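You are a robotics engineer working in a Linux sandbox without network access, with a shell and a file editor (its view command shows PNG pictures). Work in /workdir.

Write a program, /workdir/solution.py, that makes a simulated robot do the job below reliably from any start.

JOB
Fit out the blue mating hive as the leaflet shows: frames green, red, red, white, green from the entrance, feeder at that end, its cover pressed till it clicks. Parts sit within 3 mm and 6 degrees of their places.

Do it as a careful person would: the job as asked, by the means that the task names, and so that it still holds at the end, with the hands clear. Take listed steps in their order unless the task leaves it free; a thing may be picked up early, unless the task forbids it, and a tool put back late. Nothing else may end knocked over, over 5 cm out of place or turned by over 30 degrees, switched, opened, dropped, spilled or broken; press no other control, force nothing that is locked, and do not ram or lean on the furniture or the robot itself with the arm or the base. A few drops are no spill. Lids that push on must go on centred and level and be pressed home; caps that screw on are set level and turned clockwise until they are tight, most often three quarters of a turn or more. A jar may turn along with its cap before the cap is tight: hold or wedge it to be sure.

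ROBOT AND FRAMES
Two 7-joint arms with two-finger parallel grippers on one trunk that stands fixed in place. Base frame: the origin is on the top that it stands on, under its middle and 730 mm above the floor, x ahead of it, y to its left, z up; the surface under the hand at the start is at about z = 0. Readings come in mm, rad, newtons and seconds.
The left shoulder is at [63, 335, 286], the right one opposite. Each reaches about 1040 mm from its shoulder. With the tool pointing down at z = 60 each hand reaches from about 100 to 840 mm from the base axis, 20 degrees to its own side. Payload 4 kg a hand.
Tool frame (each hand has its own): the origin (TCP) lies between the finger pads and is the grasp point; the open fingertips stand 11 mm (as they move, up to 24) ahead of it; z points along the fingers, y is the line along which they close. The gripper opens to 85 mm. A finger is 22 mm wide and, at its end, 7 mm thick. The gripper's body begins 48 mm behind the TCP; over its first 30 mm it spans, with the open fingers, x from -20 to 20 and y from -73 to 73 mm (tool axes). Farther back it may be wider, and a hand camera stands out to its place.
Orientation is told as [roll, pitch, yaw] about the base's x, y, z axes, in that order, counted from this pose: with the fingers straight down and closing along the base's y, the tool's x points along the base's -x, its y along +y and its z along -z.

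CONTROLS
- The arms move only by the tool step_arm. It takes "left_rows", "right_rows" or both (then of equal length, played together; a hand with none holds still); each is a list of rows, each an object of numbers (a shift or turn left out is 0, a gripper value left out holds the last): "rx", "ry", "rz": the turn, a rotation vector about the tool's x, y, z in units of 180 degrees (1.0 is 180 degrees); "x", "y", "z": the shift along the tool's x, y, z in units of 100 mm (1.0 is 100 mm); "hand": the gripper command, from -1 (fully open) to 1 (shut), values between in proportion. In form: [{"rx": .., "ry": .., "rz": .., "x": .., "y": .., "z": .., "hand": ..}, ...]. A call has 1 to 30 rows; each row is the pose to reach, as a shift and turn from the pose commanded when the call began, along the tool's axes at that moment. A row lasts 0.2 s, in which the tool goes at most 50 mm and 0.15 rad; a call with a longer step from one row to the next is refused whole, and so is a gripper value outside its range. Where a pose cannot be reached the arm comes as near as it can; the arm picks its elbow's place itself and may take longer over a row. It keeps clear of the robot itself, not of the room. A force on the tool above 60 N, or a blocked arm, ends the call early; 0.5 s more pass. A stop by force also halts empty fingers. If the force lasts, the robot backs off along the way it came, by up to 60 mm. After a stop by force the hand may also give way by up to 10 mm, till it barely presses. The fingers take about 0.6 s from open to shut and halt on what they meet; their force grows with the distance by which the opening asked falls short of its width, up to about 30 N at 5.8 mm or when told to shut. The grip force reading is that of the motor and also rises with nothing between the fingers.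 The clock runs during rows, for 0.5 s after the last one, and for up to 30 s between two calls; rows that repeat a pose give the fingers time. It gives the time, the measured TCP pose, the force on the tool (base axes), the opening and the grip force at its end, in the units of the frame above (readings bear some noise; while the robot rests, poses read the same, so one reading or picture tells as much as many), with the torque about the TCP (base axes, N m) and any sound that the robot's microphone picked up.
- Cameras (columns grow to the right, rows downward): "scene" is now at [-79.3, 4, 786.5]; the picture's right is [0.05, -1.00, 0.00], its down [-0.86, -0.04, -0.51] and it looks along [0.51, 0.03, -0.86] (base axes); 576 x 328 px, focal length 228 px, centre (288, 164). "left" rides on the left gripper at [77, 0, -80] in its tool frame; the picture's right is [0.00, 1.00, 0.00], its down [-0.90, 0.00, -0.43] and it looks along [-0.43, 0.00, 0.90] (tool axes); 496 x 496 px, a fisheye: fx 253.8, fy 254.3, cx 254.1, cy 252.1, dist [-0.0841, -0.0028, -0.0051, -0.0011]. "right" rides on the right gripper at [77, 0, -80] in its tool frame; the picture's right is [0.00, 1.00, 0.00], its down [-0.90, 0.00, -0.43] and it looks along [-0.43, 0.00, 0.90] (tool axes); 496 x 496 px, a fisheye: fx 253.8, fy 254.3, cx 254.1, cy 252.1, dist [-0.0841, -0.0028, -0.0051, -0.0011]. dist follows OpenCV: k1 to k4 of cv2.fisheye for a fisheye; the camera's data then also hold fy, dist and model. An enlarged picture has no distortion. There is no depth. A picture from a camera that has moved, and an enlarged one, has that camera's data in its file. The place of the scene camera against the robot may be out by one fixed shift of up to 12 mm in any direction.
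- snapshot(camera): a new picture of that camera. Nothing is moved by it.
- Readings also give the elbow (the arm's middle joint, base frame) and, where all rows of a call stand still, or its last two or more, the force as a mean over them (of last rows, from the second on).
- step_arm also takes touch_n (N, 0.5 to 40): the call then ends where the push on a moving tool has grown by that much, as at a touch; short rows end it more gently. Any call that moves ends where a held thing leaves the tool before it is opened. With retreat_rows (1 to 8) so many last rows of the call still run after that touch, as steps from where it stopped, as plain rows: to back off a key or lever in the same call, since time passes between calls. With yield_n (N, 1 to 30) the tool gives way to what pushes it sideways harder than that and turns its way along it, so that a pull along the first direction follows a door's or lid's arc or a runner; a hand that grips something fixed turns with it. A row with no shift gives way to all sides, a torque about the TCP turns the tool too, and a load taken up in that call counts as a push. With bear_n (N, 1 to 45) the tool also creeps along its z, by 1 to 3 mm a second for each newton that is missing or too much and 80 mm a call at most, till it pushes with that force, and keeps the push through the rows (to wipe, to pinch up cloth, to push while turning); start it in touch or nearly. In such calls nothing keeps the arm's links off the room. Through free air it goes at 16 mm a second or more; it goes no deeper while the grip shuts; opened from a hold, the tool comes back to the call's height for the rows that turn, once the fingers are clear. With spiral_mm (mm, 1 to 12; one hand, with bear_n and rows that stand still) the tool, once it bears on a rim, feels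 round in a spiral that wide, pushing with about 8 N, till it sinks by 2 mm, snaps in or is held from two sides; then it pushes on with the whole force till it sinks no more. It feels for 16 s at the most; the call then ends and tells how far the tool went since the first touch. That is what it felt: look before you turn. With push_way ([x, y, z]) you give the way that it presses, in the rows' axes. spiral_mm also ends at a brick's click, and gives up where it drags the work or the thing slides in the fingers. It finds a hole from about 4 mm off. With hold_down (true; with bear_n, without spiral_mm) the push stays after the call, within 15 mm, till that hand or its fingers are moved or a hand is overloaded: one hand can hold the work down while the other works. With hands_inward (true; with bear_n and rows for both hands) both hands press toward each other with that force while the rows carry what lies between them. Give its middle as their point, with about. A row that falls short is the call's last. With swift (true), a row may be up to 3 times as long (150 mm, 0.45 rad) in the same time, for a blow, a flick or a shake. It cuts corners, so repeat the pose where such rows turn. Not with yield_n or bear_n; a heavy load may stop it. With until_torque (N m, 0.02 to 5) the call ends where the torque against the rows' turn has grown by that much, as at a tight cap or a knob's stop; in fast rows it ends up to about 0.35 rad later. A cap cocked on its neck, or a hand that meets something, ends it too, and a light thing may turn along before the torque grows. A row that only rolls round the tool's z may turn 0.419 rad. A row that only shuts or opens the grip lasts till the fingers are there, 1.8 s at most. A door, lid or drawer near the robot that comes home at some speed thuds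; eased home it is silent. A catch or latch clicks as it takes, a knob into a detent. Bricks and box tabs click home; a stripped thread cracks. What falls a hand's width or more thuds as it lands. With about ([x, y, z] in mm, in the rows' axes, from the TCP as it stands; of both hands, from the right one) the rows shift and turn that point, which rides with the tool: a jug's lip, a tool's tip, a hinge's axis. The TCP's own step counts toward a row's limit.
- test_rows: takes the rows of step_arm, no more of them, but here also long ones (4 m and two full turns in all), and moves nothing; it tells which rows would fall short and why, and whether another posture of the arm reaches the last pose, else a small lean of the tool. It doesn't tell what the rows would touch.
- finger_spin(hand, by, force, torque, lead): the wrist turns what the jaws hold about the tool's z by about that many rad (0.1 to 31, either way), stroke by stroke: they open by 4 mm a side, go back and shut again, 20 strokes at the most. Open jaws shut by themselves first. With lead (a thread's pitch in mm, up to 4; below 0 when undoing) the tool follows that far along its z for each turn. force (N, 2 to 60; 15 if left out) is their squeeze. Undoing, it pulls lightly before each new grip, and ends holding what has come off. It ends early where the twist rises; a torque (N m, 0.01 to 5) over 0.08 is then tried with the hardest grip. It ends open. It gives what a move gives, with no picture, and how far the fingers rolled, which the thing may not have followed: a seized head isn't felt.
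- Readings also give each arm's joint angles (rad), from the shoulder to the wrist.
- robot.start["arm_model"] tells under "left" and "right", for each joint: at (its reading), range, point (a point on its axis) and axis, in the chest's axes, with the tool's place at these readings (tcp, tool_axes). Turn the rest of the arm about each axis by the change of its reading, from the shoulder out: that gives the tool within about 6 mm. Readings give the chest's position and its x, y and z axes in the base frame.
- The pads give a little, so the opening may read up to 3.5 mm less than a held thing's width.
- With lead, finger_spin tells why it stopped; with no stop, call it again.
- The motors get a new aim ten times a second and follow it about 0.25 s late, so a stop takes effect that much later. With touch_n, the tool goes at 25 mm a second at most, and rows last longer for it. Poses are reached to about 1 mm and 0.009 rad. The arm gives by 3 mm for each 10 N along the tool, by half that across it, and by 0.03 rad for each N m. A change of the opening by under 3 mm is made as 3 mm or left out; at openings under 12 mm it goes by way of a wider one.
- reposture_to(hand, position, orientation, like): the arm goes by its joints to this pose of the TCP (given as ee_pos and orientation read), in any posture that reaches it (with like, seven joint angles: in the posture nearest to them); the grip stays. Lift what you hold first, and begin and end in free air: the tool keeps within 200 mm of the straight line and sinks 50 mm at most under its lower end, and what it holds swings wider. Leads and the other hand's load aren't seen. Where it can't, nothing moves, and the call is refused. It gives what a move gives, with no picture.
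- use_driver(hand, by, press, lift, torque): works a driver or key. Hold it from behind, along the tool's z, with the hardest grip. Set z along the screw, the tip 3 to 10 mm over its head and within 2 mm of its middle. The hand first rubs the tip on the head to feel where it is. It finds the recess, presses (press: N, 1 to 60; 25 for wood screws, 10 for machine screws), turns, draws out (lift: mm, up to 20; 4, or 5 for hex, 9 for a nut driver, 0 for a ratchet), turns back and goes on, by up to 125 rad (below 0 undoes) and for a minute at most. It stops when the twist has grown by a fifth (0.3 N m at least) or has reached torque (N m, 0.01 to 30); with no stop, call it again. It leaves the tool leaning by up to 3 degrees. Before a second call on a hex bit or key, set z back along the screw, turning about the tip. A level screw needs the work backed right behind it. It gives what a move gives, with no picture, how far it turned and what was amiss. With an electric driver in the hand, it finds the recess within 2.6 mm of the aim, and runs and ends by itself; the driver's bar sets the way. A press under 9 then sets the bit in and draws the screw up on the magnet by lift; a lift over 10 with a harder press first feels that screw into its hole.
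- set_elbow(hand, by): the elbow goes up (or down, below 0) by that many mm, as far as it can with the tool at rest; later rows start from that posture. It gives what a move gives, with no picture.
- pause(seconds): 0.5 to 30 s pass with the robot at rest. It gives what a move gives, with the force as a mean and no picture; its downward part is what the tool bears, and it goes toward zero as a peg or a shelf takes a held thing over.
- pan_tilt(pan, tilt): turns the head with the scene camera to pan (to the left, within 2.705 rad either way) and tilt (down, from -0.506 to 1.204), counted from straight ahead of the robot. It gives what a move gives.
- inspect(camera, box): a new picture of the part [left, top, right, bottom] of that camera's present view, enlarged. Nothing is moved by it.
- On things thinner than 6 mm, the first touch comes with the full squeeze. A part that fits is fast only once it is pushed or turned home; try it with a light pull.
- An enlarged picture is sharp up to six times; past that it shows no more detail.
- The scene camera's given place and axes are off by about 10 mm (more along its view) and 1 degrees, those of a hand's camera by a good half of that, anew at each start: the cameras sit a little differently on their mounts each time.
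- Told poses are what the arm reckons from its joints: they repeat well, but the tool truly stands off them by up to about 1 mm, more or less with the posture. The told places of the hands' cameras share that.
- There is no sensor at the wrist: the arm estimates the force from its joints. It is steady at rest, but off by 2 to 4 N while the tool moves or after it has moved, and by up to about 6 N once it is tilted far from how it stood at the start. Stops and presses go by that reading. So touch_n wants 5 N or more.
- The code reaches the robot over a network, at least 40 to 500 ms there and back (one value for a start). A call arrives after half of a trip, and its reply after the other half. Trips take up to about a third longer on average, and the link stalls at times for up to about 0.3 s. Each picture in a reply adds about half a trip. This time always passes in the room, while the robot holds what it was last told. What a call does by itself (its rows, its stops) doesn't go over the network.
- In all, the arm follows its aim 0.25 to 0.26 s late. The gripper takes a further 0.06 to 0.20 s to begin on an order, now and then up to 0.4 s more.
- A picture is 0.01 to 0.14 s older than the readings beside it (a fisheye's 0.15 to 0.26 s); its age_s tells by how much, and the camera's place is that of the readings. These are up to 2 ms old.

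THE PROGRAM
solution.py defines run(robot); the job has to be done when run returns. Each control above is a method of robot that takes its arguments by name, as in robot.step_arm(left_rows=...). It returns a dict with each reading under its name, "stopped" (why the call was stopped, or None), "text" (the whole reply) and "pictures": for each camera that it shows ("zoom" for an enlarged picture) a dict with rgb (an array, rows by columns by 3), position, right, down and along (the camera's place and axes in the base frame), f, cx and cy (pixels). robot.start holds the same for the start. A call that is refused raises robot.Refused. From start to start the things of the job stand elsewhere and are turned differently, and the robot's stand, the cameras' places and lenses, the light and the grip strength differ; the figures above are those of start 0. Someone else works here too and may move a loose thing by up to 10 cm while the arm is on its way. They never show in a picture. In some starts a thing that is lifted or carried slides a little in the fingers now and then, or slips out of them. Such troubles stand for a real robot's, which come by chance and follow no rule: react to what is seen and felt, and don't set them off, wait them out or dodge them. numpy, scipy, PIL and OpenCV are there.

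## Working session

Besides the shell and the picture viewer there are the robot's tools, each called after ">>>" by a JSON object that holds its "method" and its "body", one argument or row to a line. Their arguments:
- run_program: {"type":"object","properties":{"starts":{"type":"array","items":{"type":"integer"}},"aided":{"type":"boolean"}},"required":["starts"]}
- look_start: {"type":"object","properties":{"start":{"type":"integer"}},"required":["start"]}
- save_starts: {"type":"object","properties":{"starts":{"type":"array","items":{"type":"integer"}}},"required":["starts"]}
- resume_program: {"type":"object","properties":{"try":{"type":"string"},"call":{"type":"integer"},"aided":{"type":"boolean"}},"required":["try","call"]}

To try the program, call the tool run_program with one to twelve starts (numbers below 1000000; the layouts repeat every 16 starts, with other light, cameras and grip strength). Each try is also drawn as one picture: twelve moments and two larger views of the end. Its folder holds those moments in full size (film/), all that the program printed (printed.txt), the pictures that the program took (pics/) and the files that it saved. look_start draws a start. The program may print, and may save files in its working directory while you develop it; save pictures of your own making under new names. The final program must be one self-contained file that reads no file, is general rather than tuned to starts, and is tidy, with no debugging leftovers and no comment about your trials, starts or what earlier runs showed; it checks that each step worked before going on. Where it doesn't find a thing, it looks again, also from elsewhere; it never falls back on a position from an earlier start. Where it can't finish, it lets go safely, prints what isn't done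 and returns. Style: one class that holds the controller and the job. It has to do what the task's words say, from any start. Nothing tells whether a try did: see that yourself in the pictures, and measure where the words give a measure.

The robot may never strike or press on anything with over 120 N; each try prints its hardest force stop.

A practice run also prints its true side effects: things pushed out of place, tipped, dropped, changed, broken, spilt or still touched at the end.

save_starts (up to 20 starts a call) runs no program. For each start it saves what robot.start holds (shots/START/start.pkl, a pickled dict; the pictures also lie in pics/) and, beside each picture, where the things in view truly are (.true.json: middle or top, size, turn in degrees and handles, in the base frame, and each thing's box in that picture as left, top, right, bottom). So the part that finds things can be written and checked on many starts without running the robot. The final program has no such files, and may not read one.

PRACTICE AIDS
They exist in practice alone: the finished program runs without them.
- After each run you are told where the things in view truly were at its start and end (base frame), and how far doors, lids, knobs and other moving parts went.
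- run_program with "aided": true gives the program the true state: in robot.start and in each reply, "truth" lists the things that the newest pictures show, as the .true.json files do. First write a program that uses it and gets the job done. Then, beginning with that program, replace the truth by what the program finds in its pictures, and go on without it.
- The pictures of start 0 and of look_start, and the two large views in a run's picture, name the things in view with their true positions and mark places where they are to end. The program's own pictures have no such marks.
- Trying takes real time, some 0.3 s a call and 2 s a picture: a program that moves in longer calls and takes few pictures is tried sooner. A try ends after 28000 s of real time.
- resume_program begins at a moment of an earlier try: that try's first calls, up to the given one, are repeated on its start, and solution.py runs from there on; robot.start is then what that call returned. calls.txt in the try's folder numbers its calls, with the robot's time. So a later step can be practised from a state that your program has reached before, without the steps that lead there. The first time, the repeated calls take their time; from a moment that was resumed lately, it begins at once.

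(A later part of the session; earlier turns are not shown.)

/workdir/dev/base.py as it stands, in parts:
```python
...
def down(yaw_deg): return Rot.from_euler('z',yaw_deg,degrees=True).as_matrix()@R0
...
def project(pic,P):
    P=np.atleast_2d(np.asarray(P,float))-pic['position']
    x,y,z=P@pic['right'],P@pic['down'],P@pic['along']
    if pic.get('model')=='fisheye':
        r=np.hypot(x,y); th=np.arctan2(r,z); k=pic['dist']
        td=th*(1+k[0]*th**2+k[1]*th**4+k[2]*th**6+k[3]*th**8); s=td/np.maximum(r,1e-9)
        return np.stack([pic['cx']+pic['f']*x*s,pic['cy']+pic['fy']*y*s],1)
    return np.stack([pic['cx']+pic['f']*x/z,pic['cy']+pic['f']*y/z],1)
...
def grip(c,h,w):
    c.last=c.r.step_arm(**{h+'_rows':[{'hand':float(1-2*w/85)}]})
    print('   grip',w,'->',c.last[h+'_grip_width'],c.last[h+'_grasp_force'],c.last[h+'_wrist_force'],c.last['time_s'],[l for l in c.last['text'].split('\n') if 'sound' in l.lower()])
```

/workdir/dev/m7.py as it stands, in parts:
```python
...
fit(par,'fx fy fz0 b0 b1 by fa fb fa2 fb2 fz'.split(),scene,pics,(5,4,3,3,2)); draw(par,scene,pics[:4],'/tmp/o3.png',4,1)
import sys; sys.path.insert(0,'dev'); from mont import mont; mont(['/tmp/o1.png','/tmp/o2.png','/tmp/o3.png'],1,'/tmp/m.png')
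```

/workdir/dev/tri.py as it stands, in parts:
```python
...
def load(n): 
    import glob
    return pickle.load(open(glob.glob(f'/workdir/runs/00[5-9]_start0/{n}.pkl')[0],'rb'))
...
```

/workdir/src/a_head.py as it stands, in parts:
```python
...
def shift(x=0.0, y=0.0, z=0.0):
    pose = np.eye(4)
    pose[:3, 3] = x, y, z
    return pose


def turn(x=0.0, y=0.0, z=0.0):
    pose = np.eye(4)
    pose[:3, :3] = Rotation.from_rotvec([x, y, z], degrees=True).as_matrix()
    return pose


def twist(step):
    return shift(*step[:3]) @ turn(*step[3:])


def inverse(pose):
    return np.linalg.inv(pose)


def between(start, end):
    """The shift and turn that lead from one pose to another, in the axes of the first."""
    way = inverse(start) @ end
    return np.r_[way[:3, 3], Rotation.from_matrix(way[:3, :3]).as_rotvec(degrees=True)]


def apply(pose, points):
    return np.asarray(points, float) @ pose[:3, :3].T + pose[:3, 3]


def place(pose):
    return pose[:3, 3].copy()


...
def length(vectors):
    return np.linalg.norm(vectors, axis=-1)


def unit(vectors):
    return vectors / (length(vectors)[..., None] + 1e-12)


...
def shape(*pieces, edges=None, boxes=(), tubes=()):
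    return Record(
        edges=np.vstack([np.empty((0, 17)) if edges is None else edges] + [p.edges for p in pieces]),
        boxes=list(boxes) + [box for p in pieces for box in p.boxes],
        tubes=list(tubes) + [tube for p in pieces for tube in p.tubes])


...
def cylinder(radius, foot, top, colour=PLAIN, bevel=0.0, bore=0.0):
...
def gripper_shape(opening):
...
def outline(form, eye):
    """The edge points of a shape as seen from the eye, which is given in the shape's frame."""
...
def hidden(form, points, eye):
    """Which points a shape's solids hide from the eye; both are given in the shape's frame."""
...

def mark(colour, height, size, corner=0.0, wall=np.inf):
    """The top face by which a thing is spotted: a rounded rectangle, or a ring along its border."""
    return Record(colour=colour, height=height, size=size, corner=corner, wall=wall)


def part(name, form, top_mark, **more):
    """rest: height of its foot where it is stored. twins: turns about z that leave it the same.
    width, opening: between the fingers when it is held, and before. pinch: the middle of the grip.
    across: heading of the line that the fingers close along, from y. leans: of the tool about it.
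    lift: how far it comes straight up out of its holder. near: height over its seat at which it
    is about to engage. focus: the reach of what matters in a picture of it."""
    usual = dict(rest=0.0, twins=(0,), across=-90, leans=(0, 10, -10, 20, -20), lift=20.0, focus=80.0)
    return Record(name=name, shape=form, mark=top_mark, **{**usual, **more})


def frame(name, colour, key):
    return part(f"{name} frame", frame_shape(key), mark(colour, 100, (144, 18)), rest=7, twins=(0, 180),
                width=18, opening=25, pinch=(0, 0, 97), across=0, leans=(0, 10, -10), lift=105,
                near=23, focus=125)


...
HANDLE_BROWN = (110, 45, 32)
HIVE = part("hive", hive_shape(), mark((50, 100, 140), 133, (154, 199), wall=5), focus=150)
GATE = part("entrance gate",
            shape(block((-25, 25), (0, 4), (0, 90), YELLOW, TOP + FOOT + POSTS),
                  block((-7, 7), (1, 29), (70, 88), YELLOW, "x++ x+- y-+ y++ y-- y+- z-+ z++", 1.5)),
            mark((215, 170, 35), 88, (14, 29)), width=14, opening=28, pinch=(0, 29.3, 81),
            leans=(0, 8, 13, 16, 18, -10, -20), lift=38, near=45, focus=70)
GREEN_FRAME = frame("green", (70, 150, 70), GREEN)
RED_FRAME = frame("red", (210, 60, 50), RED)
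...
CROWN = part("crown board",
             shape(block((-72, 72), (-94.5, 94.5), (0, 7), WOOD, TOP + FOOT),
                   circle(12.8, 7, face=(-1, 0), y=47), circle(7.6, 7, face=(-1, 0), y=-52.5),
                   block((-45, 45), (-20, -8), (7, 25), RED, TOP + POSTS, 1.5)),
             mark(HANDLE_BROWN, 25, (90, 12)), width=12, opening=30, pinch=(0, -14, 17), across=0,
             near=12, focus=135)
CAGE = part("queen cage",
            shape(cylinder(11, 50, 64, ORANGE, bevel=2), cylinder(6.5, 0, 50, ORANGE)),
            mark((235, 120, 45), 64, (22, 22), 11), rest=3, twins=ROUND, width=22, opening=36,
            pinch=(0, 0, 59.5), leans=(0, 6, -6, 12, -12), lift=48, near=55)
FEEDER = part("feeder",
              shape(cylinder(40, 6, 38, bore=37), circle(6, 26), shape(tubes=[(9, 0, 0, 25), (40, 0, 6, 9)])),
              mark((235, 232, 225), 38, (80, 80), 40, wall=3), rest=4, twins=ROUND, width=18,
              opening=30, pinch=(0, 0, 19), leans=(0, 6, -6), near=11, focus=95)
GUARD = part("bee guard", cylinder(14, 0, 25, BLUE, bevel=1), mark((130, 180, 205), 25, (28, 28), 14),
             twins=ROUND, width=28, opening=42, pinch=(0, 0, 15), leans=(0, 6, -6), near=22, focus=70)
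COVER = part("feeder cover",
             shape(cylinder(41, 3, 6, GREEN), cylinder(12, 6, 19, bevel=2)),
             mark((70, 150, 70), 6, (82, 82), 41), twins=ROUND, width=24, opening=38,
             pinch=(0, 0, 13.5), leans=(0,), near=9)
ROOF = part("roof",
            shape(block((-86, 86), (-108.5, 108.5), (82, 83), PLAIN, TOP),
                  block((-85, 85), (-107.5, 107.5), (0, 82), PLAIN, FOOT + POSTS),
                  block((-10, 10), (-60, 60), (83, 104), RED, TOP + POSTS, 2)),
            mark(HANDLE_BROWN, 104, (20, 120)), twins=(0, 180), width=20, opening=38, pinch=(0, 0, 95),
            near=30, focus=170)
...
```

```bash
cd /workdir/src; python3 - <<'E'
s=open('a_head.py').read()
s=s.replace('''def mark(colour, height, size, corner=0.0, wall=np.inf):
    """The top face by which a thing is spotted: a rounded rectangle, or a ring along its border."""
    return Record(colour=colour, height=height, size=size, corner=corner, wall=wall)
''','''def mark(colour, height, size, corner=0.0, wall=np.inf, y=0.0):
    """The top face by which a thing is spotted: a rounded rectangle, or a ring along its border."""
    return Record(colour=colour, centre=(0, y, height), size=size, corner=corner, wall=wall)
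''')
s=s.replace('''    width, opening: between the fingers when it is held, and before. pinch: the middle of the grip.
    across: heading of the line that the fingers close along, from y. leans: of the tool about it.
    lift: how far it comes straight up out of its holder. near: height over its seat at which it
    is about to engage. focus: the reach of what matters in a picture of it."""
    usual = dict(rest=0.0, twins=(0,), across=-90, leans=(0, 10, -10, 20, -20), lift=20.0, focus=80.0)''',
'''    width, pinch: the width and the middle of the grip. room: for each finger as it comes down.
    across: heading of the line that the fingers close along, from y. leans: of the tool about it.
    near: height over its seat at which it is about to engage. play: how well it has to be lined up.
    short: how far over its seat the way down may end. focus: the reach of a picture of it."""
    usual = dict(rest=0, twins=(0,), room=7, across=-90, leans=(0, 10, -10, 20, -20), play=0.8,
                 short=2.0, focus=80)''')
s=s.replace('''width=18, opening=25, pinch=(0, 0, 97), across=0, leans=(0, 10, -10), lift=105,
                near=23, focus=125)''','''width=18, pinch=(0, 0, 97), room=3.5, across=0, leans=(0, 10, -10), near=23, short=5.5,
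                focus=125)''')
s=s.replace('''mark((215, 170, 35), 88, (14, 29)), width=14, opening=28, pinch=(0, 29.3, 81),
            leans=(0, 8, 13, 16, 18, -10, -20), lift=38, near=45, focus=70)''','''mark((215, 170, 35), 88, (14, 29), y=14.5), width=14, pinch=(0, 29.3, 81),
            leans=(0, 8, 13, 16, 18, -10, -20), near=45, play=0.35, short=4.0, focus=70)''')
s=s.replace("mark(HANDLE_BROWN, 25, (90, 12)), width=12, opening=30,","mark(HANDLE_BROWN, 25, (90, 12), y=-14), width=12,")
s=s.replace('''width=22, opening=36,
            pinch=(0, 0, 59.5), leans=(0, 6, -6, 12, -12), lift=48, near=55)''','''width=22,
            pinch=(0, 0, 59.5), leans=(0, 6, -6, 12, -12), near=55, play=0.5)''')
s=s.replace("cylinder(40, 6, 38, bore=37)","cylinder(40, 6, 37, bore=37)").replace("mark((235, 232, 225), 38,","mark((235, 232, 225), 37,")
s=s.replace("opening=30, pinch=(0, 0, 19), leans=(0, 6, -6), near=11,","pinch=(0, 0, 19), leans=(0, 6, -6), near=11, play=0.6,")
s=s.replace("width=28, opening=42,","width=28,").replace("width=24, opening=38,","width=24,").replace("width=20, opening=38,","width=20,")
s=s.replace("leans=(0,), near=9)","leans=(0,), near=9, short=3.5)")
open('a_head.py','w').write(s)
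E
cat > b_sight.py <<'E'

# Pictures

MOUNT_SLANT = 25.5
MOUNT = shift(77, 0, -80) @ turn(y=-MOUNT_SLANT) @ turn(z=90)
CELL = 1.5


def camera_pose(shot):
    axes = np.stack([shot["right"], shot["down"], shot["along"]], 1)
    pose = shift(*shot["position"])
    pose[:3, :3] = Rotation.from_matrix(axes).as_matrix()
    return pose


def project(picture, camera, points):
    local = apply(inverse(camera), points)
    depth = np.maximum(local[..., 2:], 1.0)
    return local[..., :2] / depth * picture.f + picture.centre, depth[..., 0]


def sample(image, pixels, border=cv2.BORDER_REPLICATE):
    return cv2.remap(image, (pixels - 0.5).astype(np.float32), None, cv2.INTER_CUBIC, borderMode=border)


def likeness(rgb, colour):
    """How much each pixel looks like a colour, from 0 to 1, whatever its shade."""
    logs, wanted = np.log(rgb.astype(np.float32) + 8), np.log(np.float32(colour) + 8)
    hue, wanted_hue = logs[..., ::2] - logs[..., 1:2], wanted[::2] - wanted[1]
    result = np.exp(-(length(hue - wanted_hue) / (0.3 + 0.25 * length(wanted_hue))) ** 2)
    if min(colour) > 200:
        result *= np.minimum(np.exp(3 * (logs[..., 1] - np.percentile(logs[..., 1], 99))), 1)
    return result.astype(np.float32)


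def stencil(top, yaw):
    """Weights that compare a top face with a band around it."""
    band = np.clip(min(top.size) / 3, 5, 8)
    count = int((length(np.array(top.size)) / 2 + band) / CELL) + 1
    x, y = np.meshgrid(*[CELL * np.arange(-count, count + 1)] * 2)
    corner = abs(apply(turn(z=-yaw), np.dstack([x, y, 0 * x]))[..., :2]) - np.divide(top.size, 2) + top.corner
    distance = length(np.maximum(corner, 0)) + np.minimum(corner.max(-1), 0) - top.corner
    inside, around = (distance < 0) & (distance > -top.wall), (distance > 1) & (distance < band)
    return (inside / inside.sum() - around / around.sum()).astype(np.float32)


def spot(picture, camera, top, floor, count=4):
    """Where a top face stands out best in a picture, as (score, pose of its thing), best first."""
    offsets = np.arange(-picture.radius * 1.3, picture.radius * 1.3, CELL)
    x, y = np.meshgrid(offsets, offsets)
    grid = np.dstack([x + picture.point[0], y + picture.point[1], 0 * x + floor + top.centre[2]])
    plan = sample(likeness(picture.rgb, top.colour), project(picture, camera, grid)[0], cv2.BORDER_CONSTANT)
    yaws = [0] if top.corner else np.arange(0, 180, 5 if max(top.size) > 50 else 15)
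    scores = np.array([cv2.filter2D(plan, -1, stencil(top, yaw), borderType=cv2.BORDER_CONSTANT)
                       for yaw in yaws])
    best, found = scores.max(0), []
    for _ in range(count):
        cell = np.unravel_index(best.argmax(), best.shape)
        yaw = yaws[scores[:, cell[0], cell[1]].argmax()]
        found.append((best[cell], shift(*grid[cell]) @ turn(z=yaw)))
        best[length(grid - grid[cell]) < 28] = -1
    return [(score, pose) for score, pose in found if score > 0.05]


def edge_offsets(picture, pixels, normals, colours, roam, reach):
    """How many pixels along its normal each point lies off the edge in the picture (nan for none).
    All points together may lie up to roam pixels off, and each one up to reach pixels more."""
    span = int(roam + reach + 4)
    steps = np.arange(-2 * span, 2 * span + 1) / 2
    line = pixels[:, None] + steps[:, None] * normals[:, None]
    tangents = (normals[:, ::-1] * (-1, 1))[:, None]
    profile = sum(sample(picture.tone, line + aside * tangents) for aside in (-1.5, 0, 1.5)) / 3
    slope = length(np.roll(profile, -1, 1) - np.roll(profile, 1, 1))
    before, after = np.roll(slope, 1, 1), np.roll(slope, -1, 1)
    keyed = (2 * np.log(np.maximum(profile, 1)) * colours[:, None]).sum(2)
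    contrast = np.roll(keyed, 4, 1) - np.roll(keyed, -4, 1)
    merit = np.minimum(slope, 1.2) * ((slope >= before) & (slope > after) & (slope > picture.grain))
    merit *= np.where(colours.any(1)[:, None], np.clip((contrast - 0.06) / 0.15, 0, 1), 1)
    merit[:, abs(steps) > span - 3] = 0
    expected = np.zeros((len(pixels), 1))
    if roam:
        shifts = np.dstack(np.meshgrid(*[np.linspace(-roam, roam, 41)] * 2)).reshape(-1, 2)
        shifts = shifts[length(shifts) <= roam]
        wide = cv2.blur(cv2.dilate(merit.astype(np.float32), np.ones((1, 5 + 2 * int(roam / 20)))), (7, 1))
        votes = np.take_along_axis(wide, np.rint(2 * (normals @ shifts.T + span)).astype(int), 1).sum(0)
        expected = normals @ shifts[[(votes * (1 - 0.1 * length(shifts) / roam)).argmax()]].T
    miss = abs(steps - expected) / reach
    score = merit * np.exp(-miss ** 2) * (miss <= 1)
    pick = np.arange(len(score)), score.argmax(1)
    curve = np.minimum(before - 2 * slope + after, -1e-6)[pick]
    return np.where(score[pick] > 0.02, steps[pick[1]] + (before - after)[pick] / curve / 4, np.nan)


# Bodies: things with a pose, which may be told in the frame of a parent. A fit moves a body about
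# its pivot, along and round the pivot's axes, by about its freedom in each.

LOOSE, STANDING = (30, 30, 4, 1.5, 1.5, 15), (30, 30, 0.5, 0.1, 0.1, 10)
HELD, SET_DOWN, SEATED = (6, 0.7, 6, 0.5, 8, 0.5), (4, 4, 6, 4, 4, 4), (0.3, 0.3, 0.1, 0.05, 0.05, 0.2)
ARM_ERROR, MOUNT_ERROR = (0.4, 0.4, 0.4, 0.08, 0.08, 0.08), (6, 6, 6, 0.7, 0.7, 0.7)


def body(kind, pose, freedom, parent=None):
    return Record(part=kind, pose=pose, freedom=freedom, parent=parent, pivot=shift(*kind.mark.centre),
                  support=0.0)


def world(thing):
    return thing.pose if thing.parent is None else thing.parent.pose @ thing.pose


def visible_edges(picture, camera, thing, solids):
    """A body's edge points that a picture shows: places, pixels, normals in the picture, depths,
    colours, and the normals of the planes through the camera and the edges."""
    pose, eye = world(thing), place(camera)
    points, directions, normals, colours = outline(thing.part.shape, apply(inverse(pose), eye))
    points, directions, normals = apply(pose, points), directions @ pose[:3, :3].T, normals @ pose[:3, :3].T
    pixels, depths = project(picture, camera, points)
    shows = (pixels > 6).all(1) & (pixels < np.array(picture.rgb.shape[1::-1]) - 6).all(1)
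    for form, at in solids:
        back = inverse(at)
        shows[shows] = ~hidden(form, apply(back, (points + 0.15 * normals)[shows]), apply(back, eye))
    planes = np.cross(directions, points - eye)
    planes *= np.where((planes * normals).sum(1) < 0, -1, 1)[:, None]
    across = planes @ camera[:3, :2]
    planes /= length(across)[:, None] + 1e-12
    return [values[shows] for values in (points, pixels, unit(across), depths, colours, planes)]


def lever(pivot, points, planes):
    """How far points move along the planes' normals for each mm and degree of a step at the pivot."""
    axes = pivot[:3, :3]
    return np.hstack([planes @ axes, np.radians(np.cross(points - place(pivot), planes) @ axes)])


def fit(pictures, groups, screens=(), roam=10.0, mounts=()):
    """Moves bodies till their edges lie on those in the pictures, and notes the share that do as
    their support. Each group is first sought as a whole, up to roam mm off. Screens are bodies that
    only hide things. The camera mounts that are named are fitted too."""
    things = [thing for group in groups for thing in group]
    slacks = [Record(pose=np.eye(4), pivot=np.eye(4), freedom=ARM_ERROR) for _ in pictures]
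    unknowns = things + slacks + list(mounts)
    slots = {id(unknown): slice(6 * i, 6 * i + 6) for i, unknown in enumerate(unknowns)}
    stiffness = np.concatenate([unknown.freedom for unknown in unknowns]).astype(float) ** -2
    moved = np.zeros(len(stiffness))
    for share, reach in ((1, 8), (0.4, 6), (0, 4), (0, 3), (0, 2), (0, 2)):
        equations, tally = [np.zeros((0, len(moved) + 2))], {id(thing): np.zeros(2) for thing in things}
        for picture, slack in zip(pictures, slacks):
            camera = picture.pose @ picture.mount.pose @ slack.pose
            solids = picture.grippers + [(thing.part.shape, world(thing)) for thing in (*things, *screens)]
            for group in groups:
                seen = [visible_edges(picture, camera, thing, solids) for thing in group]
                owners = np.repeat(np.arange(len(group)), [len(edges[0]) for edges in seen])
                if not len(owners):
                    continue
                points, pixels, normals, depths, colours, planes = map(np.concatenate, zip(*seen))
                scale = picture.f / depths
                offsets = edge_offsets(picture, pixels, normals, colours,
                                       min(share * roam * np.median(scale), 90), reach)
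                rows = np.zeros((len(points), len(moved)))
                for index, thing in enumerate(group):
                    own = owners == index
                    tally[id(thing)] += (abs(offsets[own]) < 0.9 + 0.2 * scale[own]).sum(), own.sum()
                    for mover in (thing, thing.parent):
                        if id(mover) in slots:
                            rows[own, slots[id(mover)]] = lever(world(mover) @ mover.pivot, points[own], planes[own])
                for mover in (slack, picture.mount):
                    if id(mover) in slots:
                        rows[:, slots[id(mover)]] = -lever(camera, points, planes)
                noise = np.hypot(0.6, 0.3 * scale)
                equations.append(np.c_[rows * scale[:, None], offsets, noise][np.isfinite(offsets)])
        equations = np.vstack(equations)
        rows, offsets, noise = equations[:, :-2], equations[:, -2], equations[:, -1]
        weights = noise ** -2
        for softness in np.geomspace(4 * reach, 0.25 * reach, 10):
            step = np.linalg.solve(rows.T @ (rows * weights[:, None]) + np.diag(stiffness),
                                   rows.T @ (weights * offsets) - stiffness * moved)
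            weights = noise ** -2 / (1 + ((offsets - rows @ step) / softness) ** 2)
        moved += step
        for unknown in unknowns:
            unknown.pose = unknown.pose @ unknown.pivot @ twist(step[slots[id(unknown)]]) @ inverse(unknown.pivot)
    for thing in things:
        hits, shown = tally[id(thing)]
        thing.support = hits / max(shown, 20)

E
cat > /workdir/dev/off.py <<'E'
import pickle,glob,sys,time
exec(open('/workdir/src/a_head.py').read()+open('/workdir/src/b_sight.py').read())
from PIL import Image, ImageDraw
np.set_printoptions(precision=2,suppress=True,linewidth=170)
def mkmount(c): return Record(pose=shift(*(np.array([77,0,-79.7])+c[:3]))@turn(*c[3:])@shift(*-place(MOUNT))@MOUNT,pivot=np.eye(4),freedom=MOUNT_ERROR)
M0={'right':mkmount(np.array([-1,-6.9,-5.33,-.24,-.12,0])),'left':mkmount(np.array([0,-2.7,3.88,.33,.37,-.48]))}
def toned(rgb): return cv2.GaussianBlur(np.sqrt(rgb.astype(np.float32)+10),(0,0),0.6)
def old(n,w=85,mounts=M0):
    s=pickle.load(open(glob.glob(f'/workdir/runs/00[5-8]_start0/{n}.pkl')[0],'rb'))
    T=camera_pose(s)@inverse(MOUNT); T[:3,3]=s['tool'][0]
    return Record(rgb=s['rgb'],tone=toned(s['rgb']),f=s['f'],centre=np.array([s['cx'],s['cy']]),pose=T,mount=mounts[s['hand']],grippers=[(gripper_shape(w),T)],grain=.22)
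def Wp(a,b,z,yaw=0): return shift(456,-39,0)@turn(z=-45)@shift(a,b,z)@turn(z=yaw)
def abz(T): return between(Wp(0,0,0),T)
def draw(pic,things,screens=(),k=1):
    im=Image.fromarray(pic.rgb).resize((int(pic.rgb.shape[1]*k),int(pic.rgb.shape[0]*k)),Image.BICUBIC); D=ImageDraw.Draw(im); cam=pic.pose@pic.mount.pose
    solids=pic.grippers+[(t.part.shape,world(t)) for t in (*things,*screens)]
    for t in things:
        P,u,n,d,c,pl=visible_edges(pic,cam,t,solids)
        if not len(P): continue
        o=edge_offsets(pic,u,n,c,0,3)
        for a,b in zip(u*k,o):
            D.ellipse([a[0]-1.3,a[1]-1.3,a[0]+.7,a[1]+.7],fill=(0,255,0) if abs(b)<1.3 else (0,255,255) if abs(b)<3.1 else (255,0,255))
    return im
def sheet(ims,cols,out='/tmp/m.png',size=None):
    if size: ims=[i.resize((size,int(size*i.size[1]/i.size[0])),Image.LANCZOS) for i in ims]
    w=max(i.size[0] for i in ims); h=max(i.size[1] for i in ims); S=Image.new('RGB',(w*cols,h*((len(ims)+cols-1)//cols)))
    for i,im in enumerate(ims): S.paste(im,((i%cols)*w,(i//cols)*h))
    S.save(out)
E
cat > /tmp/t1.py <<'E'
exec(open('/workdir/dev/off.py').read())
print(MOUNT)
rng=np.random.default_rng(0); ims=[]
for n,w,kind,T,held in [('Ra0',85,HIVE,Wp(30.1,-40.15,12),0),('Lh0',85,HIVE,Wp(30.1,-40.15,12),0),('gate_pre',28,GATE,Wp(395.25,102.6,12),0),('frame1_pre',30,RED_FRAME,Wp(240,-100,19),0),('cage_pre',36,CAGE,Wp(395.25,19.8,15),0),('feeder_pre',32,FEEDER,Wp(395,-90.3,16),0),('crown_pre',26,CROWN,Wp(-164.75,-50.1,12),0),('guard_pre',42,GUARD,Wp(-109.7,115,12),0),('cover_pre',38,COVER,Wp(-204.6,115.1,12),0),('roof_pre',34,ROOF,Wp(-365,-40.2,12),0),
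  ('gate_held',14,GATE,Wp(395.25,102.6,57),1),('frame1_held',18,RED_FRAME,Wp(240,-100,129),1),('cage_held',22,CAGE,Wp(395.25,19.8,85),1),('feeder_held',18,FEEDER,Wp(395,-90.3,126),1),('crown_held',12,CROWN,Wp(-164.75,-50.1,122),1),('guard_held',28,GUARD,Wp(-109.7,115,122),1)]:
    p=old(n,w); res=[]
    for i in range(4):
        b=body(kind,T@shift(*kind.mark.centre)@twist(rng.normal(size=6)*[3,3,1,0,0,2]*(i>0))@inverse(shift(*kind.mark.centre)),LOOSE); t=time.time(); fit([p],[[b]]); res.append((b.support,between(T,b.pose)))
    print(n,round(time.time()-t,2),' | '.join(f'{s:.2f} {d}' for s,d in res[:3]))
    ims.append(draw(p,[b]))
sheet(ims,4,size=480)
E
cd /workdir; python3 /tmp/t1.py
```

```text
[[  0.    -0.9   -0.43  77.  ]
 [  1.     0.     0.     0.  ]
 [  0.    -0.43   0.9  -80.  ]
 [  0.     0.     0.     1.  ]]
Ra0 0.02 1.00 [ 0.2  -0.24 -0.41 -0.1   0.02 -0.02] | 1.00 [ 0.2  -0.23 -0.42 -0.1   0.02 -0.02] | 1.00 [ 0.18 -0.23 -0.42 -0.1   0.03 -0.01]
Lh0 0.02 0.77 [ 2.74 -1.57  0.92 -1.   -0.64  0.79] | 0.50 [ 2.56 -1.24  4.33  0.16  0.17  0.81] | 0.40 [ 4.7   1.64  2.39 -0.18  0.18  4.28]
gate_pre 0.01 0.77 [ 2.08 10.65 -0.47  4.34 -0.52  0.04] | 0.84 [ 5.01 10.13 -2.51  4.62 -2.18  0.73] | 0.79 [ 3.14 10.26 -1.96  4.54 -0.99  0.26]
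frame1_pre 0.02 1.00 [ 2.02  1.29  0.87  0.26 -0.8   0.05] | 1.00 [ 2.09  1.49  0.93  0.37 -0.84  0.07] | 0.96 [1.68 1.48 1.49 0.36 0.2  0.06]
cage_pre 0.02 0.71 [-3.32  3.11  1.78  2.99  2.8  17.51] | 0.73 [-1.15  6.67  3.28  5.37  0.9   5.74] | 0.71 [ 3.45  5.26  3.54  3.8  -3.21 -0.22]
feeder_pre 0.03 1.00 [ 0.87 -0.16  0.15  0.16 -0.08  1.55] | 0.99 [ 0.87 -0.16  0.15  0.15 -0.08 -0.18] | 1.00 [ 0.87 -0.16  0.16  0.15 -0.08  6.5 ]
crown_pre 0.03 0.94 [-0.22 -0.35 -0.26 -0.07  0.17 -0.09] | 0.94 [-0.22 -0.35 -0.28 -0.07  0.19 -0.09] | 0.94 [-0.22 -0.35 -0.29 -0.07  0.19 -0.09]
guard_pre 0.01 0.90 [ 0.79  0.62  4.1  -2.95  0.07 19.74] | 0.91 [ 0.83  0.61  4.01 -2.92  0.   18.65] | 0.91 [ 0.84  0.51  3.75 -2.87  0.15 22.74]
cover_pre 0.02 0.97 [ 0.44 -0.16  0.25  0.15 -0.1   0.86] | 0.94 [ 0.44 -0.15  0.25  0.15 -0.07  2.41] | 0.94 [ 0.44 -0.15  0.27  0.15 -0.07  1.92]
roof_pre 0.02 0.92 [ 1.58 -0.82 -0.44 -0.37 -0.29  0.  ] | 0.92 [ 1.58 -0.82 -0.45 -0.37 -0.29  0.  ] | 0.97 [ 1.72 -0.94 -0.21  0.24 -0.37 -0.08]
gate_held 0.01 0.95 [ 0.93  7.88  5.08  1.55 -0.09  0.21] | 0.90 [-1.27  7.82  4.84  1.57  0.01 -0.31] | 0.86 [-0.32  7.98  5.13  1.6   0.28 -1.56]
frame1_held 0.01 1.00 [-1.07  2.05  0.8   1.1   0.14 -0.08] | 0.91 [13.69  1.84  0.43  1.01 -0.18  0.02] | 1.00 [-0.95  2.04  0.67  1.1   0.06 -0.06]
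cage_held 0.01 0.93 [ 1.18 -0.03 -2.42  4.84 -0.81 10.32] | 0.92 [ 1.43 -2.46 -1.93  2.4  -0.81  6.8 ] | 0.90 [ 1.45 -2.87 -2.75  2.48 -0.68  3.83]
feeder_held 0.02 0.90 [ 0.27  0.68  1.06  0.29  0.04 -0.  ] | 0.90 [0.27 0.68 1.07 0.28 0.05 0.6 ] | 0.90 [ 0.28  0.67  1.06  0.28  0.04 -0.58]
crown_held 0.02 0.78 [-0.36 -0.47 -0.54 -0.03  0.07 -0.12] | 0.79 [-0.32 -0.45 -0.51 -0.08  0.04 -0.09] | 0.77 [-0.1  -0.49 -0.32 -0.02 -0.18 -0.19]
guard_held 0.01 0.98 [-0.19 -1.95 -0.51 -2.96  0.5  -0.01] | 0.98 [-0.13 -1.97 -0.55 -2.91  0.19 -0.78] | 0.98 [-0.18 -1.91 -0.48 -2.96  0.59  1.4 ]
```

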